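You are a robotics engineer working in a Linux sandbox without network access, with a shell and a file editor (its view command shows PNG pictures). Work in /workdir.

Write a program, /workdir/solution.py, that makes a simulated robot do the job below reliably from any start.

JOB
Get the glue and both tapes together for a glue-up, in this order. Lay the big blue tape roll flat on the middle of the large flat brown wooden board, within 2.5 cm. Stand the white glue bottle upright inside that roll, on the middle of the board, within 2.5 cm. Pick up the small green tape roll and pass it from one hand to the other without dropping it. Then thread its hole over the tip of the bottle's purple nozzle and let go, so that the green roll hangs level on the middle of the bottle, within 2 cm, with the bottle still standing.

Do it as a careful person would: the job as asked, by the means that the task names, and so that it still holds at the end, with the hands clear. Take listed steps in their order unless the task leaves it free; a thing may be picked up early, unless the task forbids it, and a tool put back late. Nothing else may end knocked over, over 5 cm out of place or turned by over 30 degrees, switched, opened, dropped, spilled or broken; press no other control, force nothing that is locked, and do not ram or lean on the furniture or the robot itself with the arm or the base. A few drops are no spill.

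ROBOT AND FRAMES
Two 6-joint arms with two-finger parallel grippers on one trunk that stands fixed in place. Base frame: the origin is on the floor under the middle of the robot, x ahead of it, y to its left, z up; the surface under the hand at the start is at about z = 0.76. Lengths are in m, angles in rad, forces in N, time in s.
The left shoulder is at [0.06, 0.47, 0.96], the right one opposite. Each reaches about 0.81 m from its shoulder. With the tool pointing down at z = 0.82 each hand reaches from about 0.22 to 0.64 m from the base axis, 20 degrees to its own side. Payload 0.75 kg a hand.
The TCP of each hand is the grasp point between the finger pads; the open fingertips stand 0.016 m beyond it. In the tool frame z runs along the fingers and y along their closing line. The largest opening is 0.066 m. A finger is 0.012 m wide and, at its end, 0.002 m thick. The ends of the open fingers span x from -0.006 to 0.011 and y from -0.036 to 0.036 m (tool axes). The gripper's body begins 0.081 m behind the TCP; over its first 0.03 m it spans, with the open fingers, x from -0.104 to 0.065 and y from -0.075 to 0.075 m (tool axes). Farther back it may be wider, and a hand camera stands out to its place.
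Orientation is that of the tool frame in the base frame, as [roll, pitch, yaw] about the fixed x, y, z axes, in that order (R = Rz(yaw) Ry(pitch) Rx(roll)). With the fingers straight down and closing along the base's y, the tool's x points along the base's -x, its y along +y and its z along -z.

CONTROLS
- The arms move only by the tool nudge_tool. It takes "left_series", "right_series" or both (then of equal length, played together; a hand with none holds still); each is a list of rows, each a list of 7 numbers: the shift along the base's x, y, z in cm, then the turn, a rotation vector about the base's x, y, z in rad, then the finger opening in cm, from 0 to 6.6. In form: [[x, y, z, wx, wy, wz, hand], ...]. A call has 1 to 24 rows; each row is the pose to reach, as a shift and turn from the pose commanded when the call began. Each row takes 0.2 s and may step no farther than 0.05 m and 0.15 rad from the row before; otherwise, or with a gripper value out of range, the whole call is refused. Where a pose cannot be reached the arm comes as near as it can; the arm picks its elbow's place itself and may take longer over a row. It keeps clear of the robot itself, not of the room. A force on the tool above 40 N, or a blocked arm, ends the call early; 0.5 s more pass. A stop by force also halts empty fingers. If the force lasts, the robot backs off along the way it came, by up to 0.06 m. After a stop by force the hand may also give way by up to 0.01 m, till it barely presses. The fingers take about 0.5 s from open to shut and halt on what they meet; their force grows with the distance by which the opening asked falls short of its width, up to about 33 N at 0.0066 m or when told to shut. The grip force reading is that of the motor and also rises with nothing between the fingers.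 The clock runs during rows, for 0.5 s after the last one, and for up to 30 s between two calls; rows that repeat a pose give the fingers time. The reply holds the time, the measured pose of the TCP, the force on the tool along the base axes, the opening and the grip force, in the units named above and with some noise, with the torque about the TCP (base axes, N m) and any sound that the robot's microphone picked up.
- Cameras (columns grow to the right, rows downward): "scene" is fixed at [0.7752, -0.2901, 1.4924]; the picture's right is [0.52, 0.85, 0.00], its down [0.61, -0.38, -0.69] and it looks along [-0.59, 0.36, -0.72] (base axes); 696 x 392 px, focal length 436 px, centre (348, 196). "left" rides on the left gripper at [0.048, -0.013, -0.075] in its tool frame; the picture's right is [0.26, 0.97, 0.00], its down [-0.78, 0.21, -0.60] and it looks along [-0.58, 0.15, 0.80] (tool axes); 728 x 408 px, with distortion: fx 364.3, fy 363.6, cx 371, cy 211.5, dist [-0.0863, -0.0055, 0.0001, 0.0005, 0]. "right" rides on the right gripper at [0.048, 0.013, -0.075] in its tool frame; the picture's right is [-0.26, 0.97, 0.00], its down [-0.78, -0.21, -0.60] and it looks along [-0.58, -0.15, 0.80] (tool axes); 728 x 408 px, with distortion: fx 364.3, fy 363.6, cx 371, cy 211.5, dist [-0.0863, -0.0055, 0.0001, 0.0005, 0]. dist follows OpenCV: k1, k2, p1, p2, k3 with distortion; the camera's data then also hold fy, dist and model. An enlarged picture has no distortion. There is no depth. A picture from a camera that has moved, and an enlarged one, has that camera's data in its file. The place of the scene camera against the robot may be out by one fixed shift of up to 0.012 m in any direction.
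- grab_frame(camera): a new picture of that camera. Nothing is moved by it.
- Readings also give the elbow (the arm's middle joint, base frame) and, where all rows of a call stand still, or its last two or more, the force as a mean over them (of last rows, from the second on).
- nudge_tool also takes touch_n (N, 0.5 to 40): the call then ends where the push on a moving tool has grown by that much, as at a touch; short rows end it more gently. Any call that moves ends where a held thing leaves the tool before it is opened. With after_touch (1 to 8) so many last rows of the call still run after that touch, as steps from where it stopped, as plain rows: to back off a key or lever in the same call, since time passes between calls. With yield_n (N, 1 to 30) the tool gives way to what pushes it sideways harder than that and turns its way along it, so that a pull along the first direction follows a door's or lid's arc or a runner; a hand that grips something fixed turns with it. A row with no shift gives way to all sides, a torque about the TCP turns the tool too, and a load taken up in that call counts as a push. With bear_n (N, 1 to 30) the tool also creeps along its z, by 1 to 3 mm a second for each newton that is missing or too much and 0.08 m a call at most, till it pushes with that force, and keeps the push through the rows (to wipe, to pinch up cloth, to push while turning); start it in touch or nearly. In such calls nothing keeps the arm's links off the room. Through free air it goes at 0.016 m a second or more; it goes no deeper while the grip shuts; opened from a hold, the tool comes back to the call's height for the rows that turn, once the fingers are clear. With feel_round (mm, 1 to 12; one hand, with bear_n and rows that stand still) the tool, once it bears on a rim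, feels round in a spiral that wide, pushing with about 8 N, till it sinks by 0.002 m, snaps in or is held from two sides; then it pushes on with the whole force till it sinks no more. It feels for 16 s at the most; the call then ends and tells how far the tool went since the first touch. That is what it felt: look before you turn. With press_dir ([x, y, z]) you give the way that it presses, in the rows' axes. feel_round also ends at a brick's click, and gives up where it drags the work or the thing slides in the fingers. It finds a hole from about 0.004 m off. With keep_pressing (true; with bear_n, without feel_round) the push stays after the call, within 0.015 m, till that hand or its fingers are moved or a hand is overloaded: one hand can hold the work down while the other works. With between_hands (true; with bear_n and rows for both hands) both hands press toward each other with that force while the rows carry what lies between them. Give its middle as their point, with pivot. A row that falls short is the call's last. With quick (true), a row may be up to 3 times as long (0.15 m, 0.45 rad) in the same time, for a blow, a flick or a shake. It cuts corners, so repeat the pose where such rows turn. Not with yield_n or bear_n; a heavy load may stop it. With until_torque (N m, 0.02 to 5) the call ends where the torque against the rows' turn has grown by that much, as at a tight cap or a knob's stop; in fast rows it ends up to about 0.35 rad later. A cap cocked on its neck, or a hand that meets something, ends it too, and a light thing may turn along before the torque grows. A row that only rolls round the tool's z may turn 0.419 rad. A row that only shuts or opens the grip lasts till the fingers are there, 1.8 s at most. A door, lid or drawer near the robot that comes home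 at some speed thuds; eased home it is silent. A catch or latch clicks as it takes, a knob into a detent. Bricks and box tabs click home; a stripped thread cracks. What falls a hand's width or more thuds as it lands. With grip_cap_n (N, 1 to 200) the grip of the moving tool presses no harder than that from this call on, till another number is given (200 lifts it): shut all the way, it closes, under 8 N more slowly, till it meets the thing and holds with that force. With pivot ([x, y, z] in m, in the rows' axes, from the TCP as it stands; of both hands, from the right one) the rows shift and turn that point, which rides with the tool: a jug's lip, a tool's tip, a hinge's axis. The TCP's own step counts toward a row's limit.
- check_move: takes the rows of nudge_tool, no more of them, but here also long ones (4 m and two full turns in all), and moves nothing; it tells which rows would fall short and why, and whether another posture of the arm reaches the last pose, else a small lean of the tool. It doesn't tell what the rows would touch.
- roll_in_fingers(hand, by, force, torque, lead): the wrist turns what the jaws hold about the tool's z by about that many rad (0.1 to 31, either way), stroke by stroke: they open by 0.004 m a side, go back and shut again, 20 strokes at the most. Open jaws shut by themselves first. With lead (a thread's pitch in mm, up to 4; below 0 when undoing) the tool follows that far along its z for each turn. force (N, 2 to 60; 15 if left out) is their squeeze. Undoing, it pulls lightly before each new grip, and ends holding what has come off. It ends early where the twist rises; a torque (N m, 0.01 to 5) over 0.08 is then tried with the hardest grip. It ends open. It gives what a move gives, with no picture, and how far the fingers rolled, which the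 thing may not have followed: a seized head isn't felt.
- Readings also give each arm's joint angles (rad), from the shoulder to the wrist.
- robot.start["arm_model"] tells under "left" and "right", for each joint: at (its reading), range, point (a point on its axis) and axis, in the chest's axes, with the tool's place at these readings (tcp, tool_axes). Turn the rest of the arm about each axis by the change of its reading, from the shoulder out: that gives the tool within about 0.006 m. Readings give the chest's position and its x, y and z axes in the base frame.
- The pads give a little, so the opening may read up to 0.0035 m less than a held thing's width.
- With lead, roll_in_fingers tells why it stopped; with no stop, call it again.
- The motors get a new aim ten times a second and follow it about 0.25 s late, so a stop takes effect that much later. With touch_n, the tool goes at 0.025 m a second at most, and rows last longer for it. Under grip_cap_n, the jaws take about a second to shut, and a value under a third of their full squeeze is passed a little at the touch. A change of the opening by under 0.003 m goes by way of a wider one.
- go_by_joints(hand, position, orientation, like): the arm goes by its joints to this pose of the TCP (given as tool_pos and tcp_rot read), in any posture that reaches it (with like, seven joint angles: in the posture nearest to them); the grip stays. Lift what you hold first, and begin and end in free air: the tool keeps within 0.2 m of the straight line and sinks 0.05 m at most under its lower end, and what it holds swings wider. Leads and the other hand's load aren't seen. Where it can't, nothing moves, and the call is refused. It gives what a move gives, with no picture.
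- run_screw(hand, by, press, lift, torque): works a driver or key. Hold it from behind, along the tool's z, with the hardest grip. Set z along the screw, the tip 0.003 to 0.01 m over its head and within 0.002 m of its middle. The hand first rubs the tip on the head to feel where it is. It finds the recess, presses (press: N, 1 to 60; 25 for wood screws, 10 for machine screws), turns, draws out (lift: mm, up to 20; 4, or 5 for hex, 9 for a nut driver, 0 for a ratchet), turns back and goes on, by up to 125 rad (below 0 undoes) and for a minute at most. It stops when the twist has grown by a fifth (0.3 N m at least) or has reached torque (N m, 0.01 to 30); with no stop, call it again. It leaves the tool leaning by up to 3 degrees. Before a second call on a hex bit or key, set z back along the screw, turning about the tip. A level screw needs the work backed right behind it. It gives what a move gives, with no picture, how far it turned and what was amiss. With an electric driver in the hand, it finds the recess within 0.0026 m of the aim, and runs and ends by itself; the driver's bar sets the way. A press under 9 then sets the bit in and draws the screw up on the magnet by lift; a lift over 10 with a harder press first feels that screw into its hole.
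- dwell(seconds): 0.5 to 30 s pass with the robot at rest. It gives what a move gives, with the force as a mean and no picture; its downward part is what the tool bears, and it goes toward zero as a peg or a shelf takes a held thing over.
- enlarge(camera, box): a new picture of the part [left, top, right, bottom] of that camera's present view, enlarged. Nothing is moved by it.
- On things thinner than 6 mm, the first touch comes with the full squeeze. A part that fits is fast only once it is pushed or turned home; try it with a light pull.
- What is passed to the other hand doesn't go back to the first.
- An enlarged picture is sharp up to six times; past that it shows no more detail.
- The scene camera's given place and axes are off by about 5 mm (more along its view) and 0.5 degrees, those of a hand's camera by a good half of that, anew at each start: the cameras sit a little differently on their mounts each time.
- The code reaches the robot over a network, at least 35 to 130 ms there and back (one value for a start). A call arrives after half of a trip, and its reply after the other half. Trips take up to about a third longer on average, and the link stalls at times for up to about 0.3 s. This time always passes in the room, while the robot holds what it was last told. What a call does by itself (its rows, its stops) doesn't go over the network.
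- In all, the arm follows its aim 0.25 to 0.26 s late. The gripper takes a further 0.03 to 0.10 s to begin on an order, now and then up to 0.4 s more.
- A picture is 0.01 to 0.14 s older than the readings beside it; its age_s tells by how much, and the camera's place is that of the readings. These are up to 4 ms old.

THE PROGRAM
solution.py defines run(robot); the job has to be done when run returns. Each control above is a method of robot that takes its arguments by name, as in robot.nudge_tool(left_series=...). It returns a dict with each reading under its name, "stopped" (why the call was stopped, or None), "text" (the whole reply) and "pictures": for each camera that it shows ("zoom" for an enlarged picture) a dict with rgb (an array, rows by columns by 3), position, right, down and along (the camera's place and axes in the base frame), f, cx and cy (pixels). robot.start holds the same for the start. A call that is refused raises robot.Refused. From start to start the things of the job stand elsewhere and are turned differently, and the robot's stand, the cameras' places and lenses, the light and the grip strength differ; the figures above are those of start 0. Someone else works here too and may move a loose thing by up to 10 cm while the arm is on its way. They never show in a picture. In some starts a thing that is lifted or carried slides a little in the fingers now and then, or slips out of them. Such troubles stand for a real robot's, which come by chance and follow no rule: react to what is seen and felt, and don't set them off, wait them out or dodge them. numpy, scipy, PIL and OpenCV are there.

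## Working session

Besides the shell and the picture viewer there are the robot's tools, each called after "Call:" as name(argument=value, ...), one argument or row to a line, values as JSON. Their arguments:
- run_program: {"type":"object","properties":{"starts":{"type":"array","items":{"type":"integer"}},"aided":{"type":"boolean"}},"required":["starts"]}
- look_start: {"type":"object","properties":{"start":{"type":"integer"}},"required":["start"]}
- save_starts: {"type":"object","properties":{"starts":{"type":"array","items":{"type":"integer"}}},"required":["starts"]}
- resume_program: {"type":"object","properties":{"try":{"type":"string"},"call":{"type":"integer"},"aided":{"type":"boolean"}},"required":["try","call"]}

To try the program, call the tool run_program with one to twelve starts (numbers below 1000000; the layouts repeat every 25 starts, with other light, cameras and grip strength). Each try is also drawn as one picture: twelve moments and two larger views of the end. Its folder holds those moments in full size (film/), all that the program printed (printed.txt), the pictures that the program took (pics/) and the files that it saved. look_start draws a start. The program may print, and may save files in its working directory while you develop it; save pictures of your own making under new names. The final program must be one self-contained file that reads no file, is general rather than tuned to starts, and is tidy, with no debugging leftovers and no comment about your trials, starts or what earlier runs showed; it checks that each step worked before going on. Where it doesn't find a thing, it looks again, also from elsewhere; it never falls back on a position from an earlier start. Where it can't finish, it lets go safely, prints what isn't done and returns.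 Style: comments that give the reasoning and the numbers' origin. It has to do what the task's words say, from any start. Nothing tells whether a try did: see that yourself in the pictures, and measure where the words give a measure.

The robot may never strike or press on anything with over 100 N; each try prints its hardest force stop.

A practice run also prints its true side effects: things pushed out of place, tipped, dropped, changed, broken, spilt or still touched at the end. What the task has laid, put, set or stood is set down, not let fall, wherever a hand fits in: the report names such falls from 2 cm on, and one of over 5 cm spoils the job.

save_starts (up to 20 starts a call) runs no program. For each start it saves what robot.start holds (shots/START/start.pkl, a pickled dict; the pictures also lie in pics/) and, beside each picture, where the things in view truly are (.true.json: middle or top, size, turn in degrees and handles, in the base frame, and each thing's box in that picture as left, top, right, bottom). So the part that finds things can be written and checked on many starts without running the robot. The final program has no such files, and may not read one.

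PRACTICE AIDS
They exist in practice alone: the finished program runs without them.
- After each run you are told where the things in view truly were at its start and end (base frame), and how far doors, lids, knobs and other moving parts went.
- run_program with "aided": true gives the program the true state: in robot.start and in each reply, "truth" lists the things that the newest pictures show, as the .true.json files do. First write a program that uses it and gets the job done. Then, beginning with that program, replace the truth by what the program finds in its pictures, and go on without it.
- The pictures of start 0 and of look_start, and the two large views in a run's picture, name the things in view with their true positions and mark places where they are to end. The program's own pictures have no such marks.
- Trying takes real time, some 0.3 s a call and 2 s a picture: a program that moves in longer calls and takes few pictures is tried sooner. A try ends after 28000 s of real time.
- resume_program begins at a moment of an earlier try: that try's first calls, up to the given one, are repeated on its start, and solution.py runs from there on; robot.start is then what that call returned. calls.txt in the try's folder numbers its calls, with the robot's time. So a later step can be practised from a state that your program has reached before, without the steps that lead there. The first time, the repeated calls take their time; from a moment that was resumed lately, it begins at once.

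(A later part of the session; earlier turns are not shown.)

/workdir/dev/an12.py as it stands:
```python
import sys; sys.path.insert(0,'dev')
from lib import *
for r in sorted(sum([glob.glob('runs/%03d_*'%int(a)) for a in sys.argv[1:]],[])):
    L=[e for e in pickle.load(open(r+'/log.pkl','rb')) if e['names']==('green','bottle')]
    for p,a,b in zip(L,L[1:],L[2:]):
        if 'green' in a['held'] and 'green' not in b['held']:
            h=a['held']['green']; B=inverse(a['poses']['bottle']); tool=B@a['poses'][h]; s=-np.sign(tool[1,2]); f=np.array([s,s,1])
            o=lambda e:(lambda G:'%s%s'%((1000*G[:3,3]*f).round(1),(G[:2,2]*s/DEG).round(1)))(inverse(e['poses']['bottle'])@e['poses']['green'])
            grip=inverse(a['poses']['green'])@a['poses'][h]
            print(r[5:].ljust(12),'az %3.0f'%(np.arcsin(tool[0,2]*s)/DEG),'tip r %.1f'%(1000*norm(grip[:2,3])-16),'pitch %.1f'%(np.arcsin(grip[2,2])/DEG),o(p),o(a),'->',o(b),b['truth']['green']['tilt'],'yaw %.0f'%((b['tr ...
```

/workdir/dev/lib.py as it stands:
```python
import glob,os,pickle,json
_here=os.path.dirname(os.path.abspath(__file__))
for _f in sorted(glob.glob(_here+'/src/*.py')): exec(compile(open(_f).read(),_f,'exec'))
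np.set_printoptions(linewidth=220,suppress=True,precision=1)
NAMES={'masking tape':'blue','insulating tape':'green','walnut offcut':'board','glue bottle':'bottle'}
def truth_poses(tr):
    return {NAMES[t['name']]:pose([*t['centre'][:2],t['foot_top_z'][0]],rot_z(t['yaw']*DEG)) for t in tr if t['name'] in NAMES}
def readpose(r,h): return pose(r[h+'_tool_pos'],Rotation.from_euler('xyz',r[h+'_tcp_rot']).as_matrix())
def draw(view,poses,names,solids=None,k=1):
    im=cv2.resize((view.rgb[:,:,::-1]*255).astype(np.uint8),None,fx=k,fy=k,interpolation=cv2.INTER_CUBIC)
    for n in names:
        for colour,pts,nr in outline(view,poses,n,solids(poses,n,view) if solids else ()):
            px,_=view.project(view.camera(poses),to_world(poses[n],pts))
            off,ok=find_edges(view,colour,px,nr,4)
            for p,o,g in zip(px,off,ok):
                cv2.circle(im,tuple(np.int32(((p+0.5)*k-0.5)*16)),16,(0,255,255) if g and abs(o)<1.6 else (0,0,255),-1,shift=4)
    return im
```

```bash
cd /workdir; sed -n '/drop at/,$p' runs/022_start104/trace.txt | cut -c1-200 | sed 's/[slr]\.[a-z]*=[0-9/]* //g'; echo; sed -n '/askew on purpose/,$p' runs/022_start115/trace.txt | grep -v doubt | cut -c1-260 | sed 's/[slr]\.[a-z]*=[0-9/]* //g'; python3 dev/an12.py 22 | cut -c1-170
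```

```text
PRINT drop at z 50 mm
PRINT Trouble: the left arm stopped: the held thing left the tool.
  look 20 c97 t100 | blu[-0.2  0.5  1. ] lean 0.1/0 | r[ 0.4  0.2  0.2  0.3 -0.2  0. ] | 
search bottle c100
watch right c111
take left bottle tilt 15 q[1.17, 0.21, 1.88, -0.31, 0.96, 1.31] c113
   anchor left [-0. -1. -0.  2.  0.  7.] bias [0. 0. 0. 0. 0. 0.]
  look 27 c120 t122 | bot[ 0.6  1.1 -0.3] lean 90.2/90 | l[ 1.1 -2.1  1.2 -0.2  0.1 -0.4] r[-0.1 -0.  -0.3 -0.4  0.2  0.1] | 
  look 28 c124 t126 | bot[ 0.7  1.3 -0.3] lean 90.2/90 |  | 
   glide miss [-0.2 -2.   0.5 -3.8  2.9  0.4]
  look 29 c128 t129 | bot[ 1.   1.5 -0.3] lean 90.1/90 |  | 
   glide miss [ 0.6  2.6 -3.8  6.1  3.5  5.2]
search bottle c133
  look 33 c142 t135 | bot[ 0.6  2.2 -0.8] lean 65.0/65 | l[-0.3 -0.3  1.3 -0.8 -0.3  0.2] | grip[  0.   2. 140.] w28.7
set_down left bottle c142
  look 34 c145 t135 | blu[-0.9 -1.   1.2] lean 0.1/0 |  | grip[  0.   2.
PRINT Trouble: the left arm finds no clear way.
search bottle c151
  look 39 c163 t148 | blu[-1.8 -1.2  1.5] lean 0.1/0 | l[ 0.
set_down left bottle c163
  look 40 c166 t148 | blu[-0.8 -1.   0.8] lean 0.1/0 | l[ 0.
PRINT Trouble: the left arm finds no clear way.
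  look 41 c172 t163 | blu[-1.2 -0.7  0.5] lean 0.1/0 | l[-0.2  1.2 -1.4  
set_down left bottle c172
  look 42 c175 t163 | blu[-1.3 -0.4  1. ] lean 0.1/0 |  | grip[  0.  -4. 
PRINT Trouble: the left arm finds no clear way.
  look 43 c180 t169 | blu[-1.5 -0.1  1.1] lean 0.1/0 | l[-0.2  0.5 -0.2  
set_down left bottle c180
  look 44 c183 t169 | blu[-1.4 -1.1  1.5] lean 0.1/0 |  | grip[  0.  -4. 
PRINT Trouble: the left arm finds no clear way.
park left bottle c185
PRINT The glue bottle could not be put down: the left arm finds no clear way
PRINT Not done: the glue bottle does not stand inside the blue roll; the green roll does not hang level on the bottle.

PRINT askew on purpose
let_go left green q[0.47, 0.75, 1.69, -0.97, -1.13, -1.02] c236
  look 80 c241 t275 | gre[-0.1 -0.7 -0.3] lean 6.9/7 | l[-0.1  0.2  0.2  0.  -0.  -0.5] |  seat[ -0.4  -1.6 120.2] tip[-0.8 -6.6]
  look 82 c244 t275 | blu[-0.3  0.6 -0.4] lean 0.1/0 |  | 
watch right c244
   anchor right [ 4.  6.  6. -3.  3. -1.] bias [ 0. -0.  1. -2. -1.  1.]
take left green tilt 83 q[0.27, 0.66, 1.89, -1.15, -1.31, -1.03] c246
  look 83 c252 t288 | gre[ 0.1 -0.6  1.3] lean 6.8/7 | r[-0.3  0.  -0.1  0.2  0.2  0.1] | 
  look 84 c256 t292 | gre[ 0.1 -0.6  1.3] lean 6.8/7 | r[-0.3 -0.  -0.1  0.2  0.  -0. ] | 
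   glide miss [-1.8 -0.2 -2.1  4.   5.4 -3. ]
  look 85 c261 t298 | gre[ 0.  -0.5  1.2] lean 6.8/7 |  | 
  look 86 c266 t304 | gre[-0.1 -0.3  0.8] lean 1.5/1 | r[-0.1 -0.1 -0.2  0.4  0.2 -0. ] | grip[-24. -27.   9.] w18.3
watch right c266
   anchor right [-1. -8. -0. -1. -3.  0.] bias [ 2. -3. -0. -3. -2.  1.]
set_down left green c268
  look 87 c271 t307 | blu[-0.3  0.7 -0.6] lean 0.1/0 | r[ 0.3 -0.1  0.1 -0.2  0.1 -0.1] | grip[-24. -27.   9.] w18.3
   anchor left [-0. -3. -3. -1.  2.  0.] bias [ 0.  1. -0.  4.  1. -1.]
  look 90 c276 t310 | gre[-0.4 -1.   0.1] lean 1.1/1 | l[-0.2  0.3 -1.3  0.2  0.2 -0. ] | grip[-24. -28.   9.] w18.3 seat[  0.9   0.1 189.6] tip[-0.9 -0.2]
  look 91 c280 t316 | gre[-0.1 -0.3 -1.1] lean 0.6/1 |  | grip[-23. -28.   9.] w18.3 seat[ -1.2  -0.6 193.4] tip[0.7 0.3]
   glide miss [ 0.8 -0.2 -2.9  6.5  5.8  6.7]
  look 94 c284 t320 | gre[ 0.1 -1.   0.2] lean 0.3/0 | l[ 0.1  0.2 -0.4  0.2 -0.2  0. ] | grip[-23. -28.   9.] w18.3 seat[  1.2  -0.1 152.7] tip[ 0.  -0.1]
   glide miss [-0.6  0.1  3.1 -2.9 -5.4 -2.9]
  look 97 c288 t325 | gre[-0.  -0.4 -0.5] lean 0.4/1 |  | grip[-23. -28.   9.] w18.3 seat[ -0.9   0.1 160. ] tip[-0.1  0.4]
   glide miss [-0.1  0.5 -2.4  2.1  6.2 -1. ]
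  look 100 c292 t331 | gre[-0.1 -0.7 -0.5] lean 0.4/0 |  | grip[-23. -28.   9.] w18.3 seat[  0.2   0.5 154. ] tip[ 0.5 -0.1]
   glide miss [  0.9  -0.4   4.7  -3.4 -13.2  -0.8]
  look 103 c296 t338 | gre[-0.4 -0.7 -0.5] lean 0.7/1 |  | grip[-23. -28.   9.] w18.3 seat[  0.6  -0.6 161. ] tip[-0.4  0.5]
PRINT Trouble: the left hand does not get to its place.
  look 104 c302 t349 | blu[-0.3  0.9 -0.8] lean 0.1/0 | l[-0.2 -0.2 -0.   0.1  0.2 -0. ] | grip[-24. -28.   9.] w18.3
watch right c302
set_down left green c304
  look 105 c307 t353 | blu[-0.2  0.7 -0.8] lean 0.1/0 |  | grip[-23. -28.   9.] w18.3
   anchor left [ 0. -4. -1.  0.  1.  0.] bias [-0. -1.  3.  6.  1.  2.]
  look 106 c312 t357 | gre[ 0.  -1.1  0.1] lean 0.8/1 |  | grip[-23. -28.   9.] w18.3 seat[  1.3  -0.1 189.6] tip[-0.1 -0.6]
  look 107 c316 t359 | gre[-0.2 -0.6 -0.5] lean 0.1/0 |  | grip[-23. -28.   9.] w18.3 seat[ -1.    0.2 192. ] tip[0.2 0.3]
  look 110 c320 t363 | gre[-0.8 -1.  -0.6] lean 0.1/0 |  | grip[-23. -28.   9.] w18.3 seat[  0.7   1.1 154.9] tip[0.2 0.3]
   glide miss [ 1.2 -0.1  1.6 -5.8  1.5  4.2]
  look 113 c324 t369 | gre[-0.8 -0.3 -0.4] lean 0.2/1 |  | grip[-23. -28.   9.] w18.3 seat[  1.3  -0.4 158.1] tip[0.2 0.4]
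   glide miss [  0.6  -0.8   3.2  -1.8 -10.   -0.3]
  look 116 c328 t374 | gre[-0.5 -1.  -0.9] lean 0.6/1 |  | grip[-23. -28.   9.] w18.3 seat[  0.4  -0.9 159.6] tip[-0.3  0.5]
   glide miss [-1.3  0.1 -2.2  1.   5.7  1.1]
  look 119 c332 t378 | gre[-0.1 -0.3 -0.5] lean 0.4/0 |  | grip[-23. -28.   9.] w18.3 seat[ -0.9   0.2 154. ] tip[ 0.5 -0. ]
  look 122 c336 t385 | gre[-0.8 -0.9 -0.2] lean 0.3/0 |  | grip[-23. -28.   9.] w18.3 seat[  0.7   1.2 132.3] tip[0.5 0. ]
  look 123 c340 t391 | gre[-0.5 -0.9 -0.8] lean 0.3/0 |  | grip[-23. -28.   9.] w18.3 seat[  0.7   0.1 123.7] tip[0.4 0.1]
   glide miss [ 0.5 -0.2  2.1 -5.  -4.4  0.5]
  look 124 c344 t394 | gre[-0.6 -0.2 -0.1] lean 0.4/1 |  | grip[-24. -28.   9.] w18.3 seat[  0.5  -0.2 121.4] tip[-0.   0.5]
  look 125 c348 t397 | gre[-0.1 -0.3 -0.5] lean 0.3/0 |  | grip[-24. -27.   9.] w18.3 seat[ -0.   -0.2 120. ] tip[0.  0.4]
let_go left green q[0.48, 0.75, 1.69, -0.95, -1.13, -1.01] c348
  look 126 c353 t404 | gre[-0.  -0.1 -0.5] lean 0.3/0 | l[-0.4  0.2  0.2 -0.1  0.1 -0.3] |  seat[  0.1  -0.  120. ] tip[-0.   0.3]
  look 128 c356 t404 | blu[-0.3  0.6 -0.5] lean 0.1/0 |  | 
PRINT The job is done.
022_start105 az  -0 tip r 21.5 pitch 0.5 [  0.3  -0.5 121. ][0.  0.3] [ -0.1   0.  120. ][0.1 0.3] -> [  0.    0.1 120. ][0.1 0.3] 1 yaw 151
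022_start111 az   0 tip r 19.5 pitch -2.0 [ -0.6  -0.5 124.3][-0.2  0.2] [ -0.1   0.5 120.7][-0.3  0.1] -> [  0.2   0.3 120. ][-0.2  1.9] 2 yaw 301
022_start114 az  -0 tip r 20.9 pitch -0.2 [  0.4  -0.7 123. ][ 0.2 -0.1] [  0.   -0.5 120. ][0.3 0.3] -> [ -0.5   0.3 120. ][-2.5 -0.4] 3 yaw 171
022_start115 az  -1 tip r 22.4 pitch -0.1 [  0.1  -1.  121.9][0.1 0.3] [ -0.2  -0.7 120.3][0.  0.4] -> [ -0.2  -0.5 120.3][-0.8 -6.6] 7 yaw 201
022_start115 az  -1 tip r 20.5 pitch 0.2 [  0.5  -0.3 121.4][-0.   0.5] [ -0.   -0.3 120. ][0.  0.4] -> [  0.1  -0.1 120. ][-0.   0.3] 0 yaw 203
022_start116 az  -2 tip r 21.2 pitch 0.6 [  0.4  -0.1 124.7][-0.2  0.2] [ -0.4  -0.7 120.3][ 0.1 -0.3] -> [ -0.3  -0.5 120.1][-0.6 -0.1] 1 yaw 76
022_start117 az  -2 tip r 21.2 pitch -0.1 [ -0.4  -0.6 123.9][-0.3  0.4] [ -0.3  -0.5 120.2][-0.1  0.4] -> [  0.1  -0.4 120. ][ 0.  -0.5] 1 yaw 99
```

```bash
cd /workdir && ls && wc -l dev/src/*.py && cat dev/build.py
```

```text
dev
pics
runs
shots
solution.py
start0
  122 dev/src/a_geom.py
   90 dev/src/b_things.py
  297 dev/src/c_vision.py
  235 dev/src/d_arm.py
  321 dev/src/e_world.py
  270 dev/src/f_plan.py
  329 dev/src/g_job.py
 1664 total
import glob,sys
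s=''.join(open(f).read() for f in sorted(glob.glob('/workdir/dev/src/*.py')))
for extra in sys.argv[1:]: s+=open('/workdir/dev/%s.py'%extra).read()
open('/workdir/solution.py','w').write(s); compile(s,'solution.py','exec'); print(len(s.splitlines()),'lines')
```

```bash
cd /workdir && cat dev/src/a_geom.py dev/src/b_things.py
```

```text
import itertools
from contextlib import suppress

import cv2
import numpy as np
from scipy.spatial.transform import Rotation

DEG = np.pi / 180
UP = np.array([0.0, 0.0, 1.0])
HANDS = ("left", "right")
OTHER = {"left": "right", "right": "left"}
BENCH_Z = 0.76          # height of the bench top, from the job's description
OPEN = 0.066            # the largest opening of the fingers


# ---------------------------------------------------------------------------------------------
# Poses are 4 x 4 matrices. A small move is six numbers: a shift and a rotation vector, both in
# base axes, the turn being about the pose's own origin (as in the rows of nudge_tool).
# ---------------------------------------------------------------------------------------------

def rot(vector):
    return Rotation.from_rotvec(vector).as_matrix()


def rot_x(a):
    c, s = np.cos(a), np.sin(a)
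    return np.array([[1, 0, 0], [0, c, -s], [0, s, c]])


def rot_y(a):
    c, s = np.cos(a), np.sin(a)
    return np.array([[c, 0, s], [0, 1, 0], [-s, 0, c]])


def rot_z(a):
    c, s = np.cos(a), np.sin(a)
    return np.array([[c, -s, 0], [s, c, 0], [0, 0, 1]])


def pose(position=(0, 0, 0), axes=np.eye(3)):
    T = np.eye(4)
    T[:3, :3], T[:3, 3] = axes, position
    return T


def inverse(T):
    return pose(-T[:3, :3].T @ T[:3, 3], T[:3, :3].T)


def to_world(T, points):
    return points @ T[:3, :3].T + T[:3, 3]


def to_local(T, points):
    return (points - T[:3, 3]) @ T[:3, :3]


def shifted(T, shift):
    return pose(T[:3, 3] + shift, T[:3, :3])


def moved(T, move):
    return pose(T[:3, 3] + move[:3], rot(move[3:]) @ T[:3, :3])


def move_between(start, end):
    turn = Rotation.from_matrix(end[:3, :3] @ start[:3, :3].T).as_rotvec()
    return np.r_[end[:3, 3] - start[:3, 3], turn]


def lever(arm):
    """Turns a small move of a rigid body at one point into that at a point `arm` away from it."""
    A = np.eye(6)
    A[:3, 3:] = np.cross(arm, np.eye(3))
    return A


def roll_pitch_yaw(T):
    yaw = np.arctan2(T[1, 0], T[0, 0])
    R = rot_z(-yaw) @ T[:3, :3]
    return [float(np.arctan2(-R[1, 2], R[1, 1])), float(np.arctan2(-R[2, 0], R[0, 0])), float(yaw)]


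def norm(v):
    return np.linalg.norm(v, axis=-1)


def heading(v):
    return np.arctan2(v[1], v[0])


def lean(T):
    """The angle between a pose's z axis and the vertical."""
    return np.arccos(np.clip(T[2, 2], -1, 1))


def levelled(T):
    """The pose turned the shortest way so that its z axis points up."""
    axis = np.cross(T[:3, 2], UP)
    return moved(T, np.r_[0, 0, 0, axis / (norm(axis) + 1e-12) * lean(T)])


def outside(*gaps):
    """Distance to a solid, from the distances beyond its faces that stand at right angles."""
    gaps = np.stack(gaps)
    return np.sqrt((np.maximum(gaps, 0) ** 2).sum(0)) + np.minimum(gaps.max(0), 0)


def box_distance(points, low, high):
    return outside(*np.moveaxis(np.maximum(np.array(low) - points, points - np.array(high)), -1, 0))


def rod_distance(points, a, b, radius):
    along = np.clip((points - a) @ (b - a) / ((b - a) @ (b - a)), 0, 1)
    return norm(points - a - along[..., None] * (b - a)) - radius


def oval(half_x, half_y, z, power=2.0, count=64):
    """Points on a level superellipse (power 2: an ellipse)."""
    a = np.linspace(0, 2 * np.pi, count, endpoint=False)
    radius = (np.abs(np.cos(a)) ** power + np.abs(np.sin(a)) ** power) ** (-1 / power)
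    return np.stack([half_x * radius * np.cos(a), half_y * radius * np.sin(a), np.full(count, z)], 1)


# ---------------------------------------------------------------------------------------------
# The things of the job. Each has convex parts of one colour (for its outline in a picture) and
# a distance function (for what it hides and what may touch it). Its origin is the middle of its
# underside. The sizes were measured on the things themselves.
# ---------------------------------------------------------------------------------------------

def stances(count, span, lift=0.0, spin=0.0):
    """Ways to rest on a surface, at headings over the span: upright, or on the side with the origin lifted."""
    return [pose(UP * lift, rot_z(turn) @ rot_x(np.pi / 2 * (lift > 0)) @ rot_z(spin))
            for turn in np.arange(count) * span / count]


class Shape:
    def fade(self, p):
        """How far short of these points of the outline the colour may end."""
        return np.zeros(len(p))


class Roll(Shape):
    def __init__(self, colour, radius, core, hole, height):
        self.colour, self.radius, self.core, self.hole, self.height = colour, radius, core, hole, height
        self.wall = (radius + hole) / 2     # radius of the middle of the wall
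        self.mark = np.array([0, 0, height])
        self.upright, self.fallen = stances(1, 0), stances(8, np.pi, radius)
        self.parts = [(colour, np.vstack([oval(radius, radius, z) for z in (0, height)]))]

    def distance(self, p):
        return outside(np.abs(norm(p[..., :2]) - self.wall) - (self.radius - self.hole) / 2,
                       np.abs(p[..., 2] - self.height / 2) - self.height / 2)

    def fade(self, p):
        """The glossy side mirrors the room for the last 5 mm before it turns out of sight."""
        return 0.005 * (np.abs(p[:, 2] - self.height / 2) < 0.49 * self.height)

    def face_toward(self, eye):
        """The height of the flat face nearer to an eye, and the angle at which the eye stands over it."""
        above = eye[2] - self.height / 2
        return self.height * (above > 0), (abs(above) - self.height / 2) / norm(eye)


class Board(Shape):
    upright, fallen = stances(6, np.pi), []
    colour, radius, height = "wood", 0.092, 0.020
    half = (0.080, 0.045)
    mark = np.array([0, 0, height])
    parts = [("wood", np.array(list(itertools.product((-half[0], half[0]), (-half[1], half[1]), (0, height)))))]

    def distance(self, p):
        return box_distance(p, (-self.half[0], -self.half[1], 0), (*self.half, self.height))


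class Bottle(Shape):
    upright = stances(3, np.pi)
    fallen = stances(24, 2 * np.pi, 0.0211) + stances(24, 2 * np.pi, 0.0331, np.pi / 2)
    colour, radius, height = "purple", 0.034, 0.174
    # Height, half width, half depth and superellipse power, from the foot up.
    body = np.array([[0.0, 0.0297, 0.0160, 2.56], [0.0045, 0.0331, 0.0211, 2.56], [0.0912, 0.0331, 0.0211, 2.56],
                     [0.0985, 0.0317, 0.0201, 2.6], [0.128, 0.0122, 0.0122, 2.0]])
    # Height and radius.
    cap = np.array([[0.1322, 0.0146], [0.1469, 0.0146], [0.1515, 0.0073]])
    nozzle = np.array([[0.1515, 0.0073], [0.174, 0.0033]])
    mark = np.array([0, 0, 0.148])          # about the middle of all that is purple on top

    def __init__(self):
        self.parts = [("purple", np.vstack([oval(r, r, z) for z, r in self.cap])),
                      ("purple", np.vstack([oval(r, r, z, count=32) for z, r in self.nozzle])),
                      ("white", np.vstack([oval(a, b, z, power) for z, a, b, power in self.body]))]

    def distance(self, p):
        z, across = p[..., 2], norm(p[..., :2]) + 1e-9
        a, b, power = (np.interp(z, self.body[:, 0], self.body[:, k]) for k in (1, 2, 3))
        scale = (np.abs(p[..., 0] / a) ** power + np.abs(p[..., 1] / b) ** power) ** (1 / power) + 1e-9
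        top = np.vstack([self.cap, self.nozzle[1:]])
        return np.minimum(outside(across * (1 - 1 / scale), np.maximum(-z, z - top[0, 0])),
                          outside(across - np.interp(z, *top.T), np.maximum(top[0, 0] - z, z - self.height)))

    @staticmethod
    def plain(p):
        """False where the dark labels on the two broad faces make the outline unusable."""
        return (p[:, 2] < 0.006) | (p[:, 2] > 0.087) | (np.abs(p[:, 0]) > 0.031)


SHAPES = {"blue": Roll("blue", 0.056, 0.041, 0.038, 0.025),
          "green": Roll("green", 0.031, 0.0203, 0.0175, 0.019),
          "board": Board(), "bottle": Bottle()}
BASES = {"blue": {"board"}, "green": {"board", "blue"}, "board": set(), "bottle": {"board"}}    # what each may lie on
GREEN_SEAT = 0.1203     # the height on the bottle at which its shoulder gets as wide as the green roll's hole
LABELS = {"blue": "blue roll", "green": "green roll", "board": "board", "bottle": "glue bottle"}
```

```bash
cd /workdir && cat dev/src/d_arm.py
```

```text
# ---------------------------------------------------------------------------------------------
# The arms. Lengths and ranges are those of robot.start["arm_model"]: a waist, two pitch joints
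# and a wrist whose three axes meet, so the joints for a pose follow in closed form.
# ---------------------------------------------------------------------------------------------

SIDE = {"left": -1.0, "right": 1.0}         # the left arm's waist and rolls count the other way round
SHOULDER = {hand: np.array([0.06, -0.47 * SIDE[hand], 0.96]) for hand in HANDS}
UPPER, BEND = np.hypot(0.05955, 0.3), np.arctan2(0.05955, 0.3)     # the upper arm is cranked
FORE, HAND = 0.3, 0.1997
LOW = np.array([-3.05, -1.81, 0.04, -2.96, -1.83, -2.96])
HIGH = np.array([3.05, 1.22, 3.10, 2.96, 2.19, 2.96])
TOOL_AXES = rot_y(np.pi / 2)                # the tool frame when the hand points straight ahead
FINGERTIP = 0.016                           # how far the fingertips stand beyond the TCP


class Trouble(Exception):
    """A step did not go as planned; the job goes on from whatever is then seen."""


def links(hand, q):
    """Elbow, wrist and tool pose for the joints q."""
    waist = rot_z(SIDE[hand] * q[0])
    elbow = SHOULDER[hand] + waist @ rot_y(q[1] + BEND) @ (UPPER * UP)
    fore = waist @ rot_y(q[1] + q[2] - np.pi / 2)
    wrist = elbow + FORE * fore[:, 0]
    axes = fore @ rot_x(SIDE[hand] * q[3]) @ rot_y(q[4]) @ rot_x(SIDE[hand] * q[5]) @ TOOL_AXES
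    return elbow, wrist, pose(wrist + HAND * axes[:, 2], axes)


def tool_at(hand, q):
    return links(hand, q)[2]


def joints_for(hand, T):
    """The joints for a tool pose, elbow up, with the wrist bent either way; none if out of reach."""
    wrist = T[:3, 3] - HAND * T[:3, 2] - SHOULDER[hand]
    span = norm(wrist)
    if not 0.1 < span < UPPER + FORE - 0.002:
        return []
    shoulder = (np.arctan2(norm(wrist[:2]), wrist[2]) - BEND
                - np.arccos((UPPER ** 2 + span ** 2 - FORE ** 2) / (2 * UPPER * span)))
    elbow = np.pi + BEND - np.arccos((UPPER ** 2 + FORE ** 2 - span ** 2) / (2 * UPPER * FORE))
    M = (rot_z(heading(wrist)) @ rot_y(shoulder + elbow - np.pi / 2)).T @ T[:3, :3] @ TOOL_AXES.T
    return [np.array([SIDE[hand] * heading(wrist), shoulder, elbow, SIDE[hand] * np.arctan2(k * M[1, 0], -k * M[2, 0]),
                      k * np.arccos(np.clip(M[0, 0], -1, 1)), SIDE[hand] * np.arctan2(k * M[0, 1], k * M[0, 2])])
            for k in (1, -1)]


def tool_axes(azimuth, tilt, spin=0.0):
    """Fingers that lean from straight down toward the azimuth, spun about themselves. With no
    spin they close level and the camera is on the low side."""
    return rot_z(azimuth) @ rot_y(np.pi / 2 - tilt) @ rot_x(spin) @ TOOL_AXES


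def dense(corners):
    """Postures on the straight lines between the corners, 0.12 rad apart at most."""
    return [corners[0]] + [q for a, b in zip(corners, corners[1:])
                           for q in np.linspace(a, b, int(np.abs(b - a).max() / 0.12) + 2)[1:]]


def dead_band(hand, q):
    """How far each joint's aim lies from the joint while it moves down and while it moves up:
    sag and friction, in mrad, measured against the levers of upper arm, forearm and hand."""
    upper, fore = UPPER * np.sin(q[1] + BEND), FORE * np.sin(q[1] + q[2])
    tool = HAND * tool_at(hand, q)[:3, 2] @ rot_z(SIDE[hand] * q[0])[:, 0]
    down = [-2.7, -15.2 - 91.6 * upper - 42.9 * fore - 16.1 * tool, -0.4 - 47.9 * fore - 5.4 * tool, -4, -3 - 17 * tool, -4]
    up = [2.7, -2 - 20 * upper + 5 * fore, 7 - 23.9 * fore - 3.7 * tool, 4, 4 - 19 * tool, 4]
    return np.array([down, up]) * 1e-3


def finger_distance(p, opening):
    """Distance to the fingers, in the tool frame: wedges that thicken outward from their tips."""
    back, out = FINGERTIP - p[..., 2], np.abs(p[..., 1]) - opening / 2
    grown = np.clip(back, 0, 0.1)
    return outside(np.maximum(-back, back - 0.1), np.maximum(-out, 0.82 * (out - np.minimum(0.003 + 0.7 * grown, 0.036))),
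                   np.abs(p[..., 0] - 0.002) - 0.005 - 0.17 * grown)


# Balls (x, y, z, radius in the tool frame) that fill the gripper's body as it is described:
# the rail, the block on the -x side, the camera and the wrist.
BODY_BALLS = np.array([[x, y, -0.096, 0.021] for x in (-0.014, 0.014) for y in (-0.056, -0.02, 0.02, 0.056)]
                      + [[-0.055, 0, -0.112, 0.028], [-0.08, 0, -0.108, 0.03], [0.048, 0.013, -0.088, 0.02],
                         [0.048, -0.013, -0.088, 0.02], [0, 0, -0.13, 0.036], [0, 0, -0.165, 0.036]])


def finger_balls(opening):
    return np.array([[0.002, side * (opening / 2 + out), z, radius] for side in (-1, 1) for out, z, radius in
                     ((0.003, 0.011, 0.005), (0.007, 0.0, 0.008), (0.012, -0.015, 0.012), (0.017, -0.036, 0.018),
                      (0.017, -0.062, 0.018))])


class Arm:
    """One arm. Its true joints differ from its readings by `offset`, and its true tool pose from
    that of the true joints by the small move `rest`; pictures keep both up to date. Postures
    outside this class are always true joints."""

    def __init__(self, robot, hand):
        self.robot, self.hand = robot, hand
        self.offset, self.rest = np.zeros(6), np.zeros(6)
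        self.bias = np.zeros(6)             # what a load adds to the dead band
        self.grip = OPEN                    # the opening last asked for
        self.take(robot.start)
        self.aim = self.read.copy()         # the joints of the pose that the robot was last told

    def take(self, reply):
        joints = np.delete(reply[self.hand + "_joint angles"], 2)     # the third of the seven is no joint
        self.read_pose = pose(reply[self.hand + "_tool_pos"],
                              Rotation.from_euler("xyz", reply[self.hand + "_tcp_rot"]).as_matrix())
        # The tool's position reads more steadily than the joints do, so it sets the first three.
        for _ in range(2):
            slip = self.read_pose[:3, 3] - tool_at(self.hand, joints)[:3, 3]
            joints[:3] += np.linalg.lstsq(self.jacobian(joints)[:3, :3], slip, rcond=0.05)[0]
        self.read, self.width = joints, reply[self.hand + "_width"]

    @property
    def q(self):
        return self.read + self.offset

    def tool(self, q=None):
        return moved(tool_at(self.hand, self.q if q is None else q), self.rest)

    def jacobian(self, q):
        T = tool_at(self.hand, q)
        return np.stack([move_between(T, tool_at(self.hand, q + 1e-5 * e)) for e in np.eye(6)], 1) / 1e-5

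    def calibrate(self, T, change):
        """Makes the model agree with the seen tool pose, of which `change` in the joints is a part."""
        self.offset = self.offset + change
        self.rest = move_between(tool_at(self.hand, self.q), T)

    def postures(self, T):
        return [q for q in joints_for(self.hand, moved(T, -self.rest)) if self.margins(q).min() > 0]

    def margins(self, q):
        return np.minimum(q - self.offset - LOW, HIGH - q + self.offset)

    def line(self, q, *goals, step=0.02):
        """The postures along straight lines from q through the tool poses, or None if the arm
        cannot follow them without a jump."""
        path = [q]
        for goal in goals:
            start = self.tool(path[-1])
            move = move_between(start, goal)
            count = int(max(norm(move[:3]) / step, norm(move[3:]) / (4 * step))) + 1
            for share in np.arange(1, count + 1) / count:
                near = [q for q in self.postures(moved(start, share * move)) if np.abs(q - path[-1]).max() < 0.3 + 5 * step]
                if not near:
                    return None
                path.append(near[0])
        return path

    def balls(self, q, opening):
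        """Balls that fill the fingers, the gripper's body and the arm's links, in the base frame."""
        elbow, wrist, _ = links(self.hand, q)
        hand = np.vstack([finger_balls(opening), BODY_BALLS])
        rods = np.vstack([np.linspace(wrist, elbow, 8), np.linspace(elbow, SHOULDER[self.hand], 7)[1:]])
        return np.vstack([np.c_[to_world(self.tool(q), hand[:, :3]), hand[:, 3]], np.c_[rods, np.full(len(rods), 0.04)]])

    def send(self, aims):
        """Plays joint aims as rows of nudge_tool, none of them over its limits of 5 cm and 0.15 rad."""
        poses = []
        for before, aim in zip([self.aim, *aims], aims):
            move = move_between(tool_at(self.hand, before), tool_at(self.hand, aim))
            count = int(max(norm(move[:3]) / 0.04, norm(move[3:]) / 0.12)) + 1
            poses += list(np.linspace(before, aim, count + 1)[1:])
        for first in range(0, len(poses), 24):
            start, chunk = tool_at(self.hand, self.aim), poses[first:first + 24]
            rows = [(np.r_[move_between(start, tool_at(self.hand, aim)), self.grip] * [100, 100, 100, 1, 1, 1, 100])
                    .round(5).tolist() for aim in chunk]
            self.call(self.robot.nudge_tool, chunk[-1], **{self.hand + "_series": rows})

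    def call(self, control, aim, **arguments):
        try:
            reply = control(**arguments)
        except self.robot.Refused as refusal:
            raise Trouble(f"the {self.hand} arm refused a move: {refusal}") from refusal
        self.aim = aim
        self.take(reply)
        if reply["stopped"]:
            raise self.halted(f"stopped: {reply['stopped']}")

    def halted(self, why):
        """After a move that ended early, the aim is about where the arm has got to."""
        self.aim = self.read + dead_band(self.hand, self.read).mean(0)
        return Trouble(f"the {self.hand} arm {why}")

    def follow(self, path, speed):
        """Moves along postures, easing in and out. Each joint is aimed past its goal by the edge
        of its dead band, which brings the tool to within a millimetre or two."""
        path = np.array(path) - self.offset
        moves = [(move_between(tool_at(self.hand, a), tool_at(self.hand, b)), b - a) for a, b in zip(path, path[1:])]
        # A radian of the tool's turn takes as long as 0.2 m, and one of a single joint as 0.15 m.
        way = np.cumsum([0] + [max(norm(m[:3]), 0.2 * norm(m[3:]), 0.15 * np.abs(step).max(), 1e-6) for m, step in moves])
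        count = int(1.5 * way[-1] / (0.2 * speed)) + 2
        shares = (1 - np.cos(np.pi * np.arange(1, count + 1) / count)) / 2
        at, aim, aims = self.read, self.aim, []
        for q in np.stack([np.interp(shares * way[-1], way, joint) for joint in path.T], 1):
            driven = np.abs(q - at) > 0.001
            down, up = dead_band(self.hand, q) + self.bias
            aim, at = np.where(driven, q + np.where(q > at, up, down), aim), np.where(driven, q, at)
            aims.append(aim)
        driven = aim != self.aim
        self.send(aims + [aim])
        miss = at - self.read
        if np.abs(miss).max() > 0.15:
            raise self.halted("did not follow its path")
        self.bias = np.clip(self.bias + 0.5 * miss * driven, -0.012, 0.012)

    def glide(self, *goals, speed=0.06):
        path = self.line(self.q, *goals, step=0.01)
        if path is None:
            raise Trouble(f"the {self.hand} arm cannot reach its goal from here")
        self.follow(path, speed)

    def sweep(self, corners, speed):
        """Goes straight in joint space from corner to corner."""
        with suppress(Trouble):
            self.jump(self.aim)                 # rows only add to the robot's aim; this sets it anew
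        for bent_up, part in itertools.groupby(corners, key=lambda q: q[4] > 0):
            part = list(part)
            if bent_up != (self.q[4] > 0):      # rows would stall where the wrist is straight
                self.jump(part[0] - self.offset)
            self.follow(dense([self.q, *part]), speed)

    def jump(self, aim):
        T = tool_at(self.hand, aim)
        self.call(self.robot.go_by_joints, aim, hand=self.hand, position=T[:3, 3].tolist(),
                  orientation=roll_pitch_yaw(T), like=np.insert(aim, 2, 0).tolist())

    def fingers(self, opening):
        """Sets the opening, with rows that stand still to give the fingers their second."""
        self.grip, self.bias = float(np.clip(opening, 0, OPEN)), np.zeros(6)
        self.send([self.aim] * 5)
```

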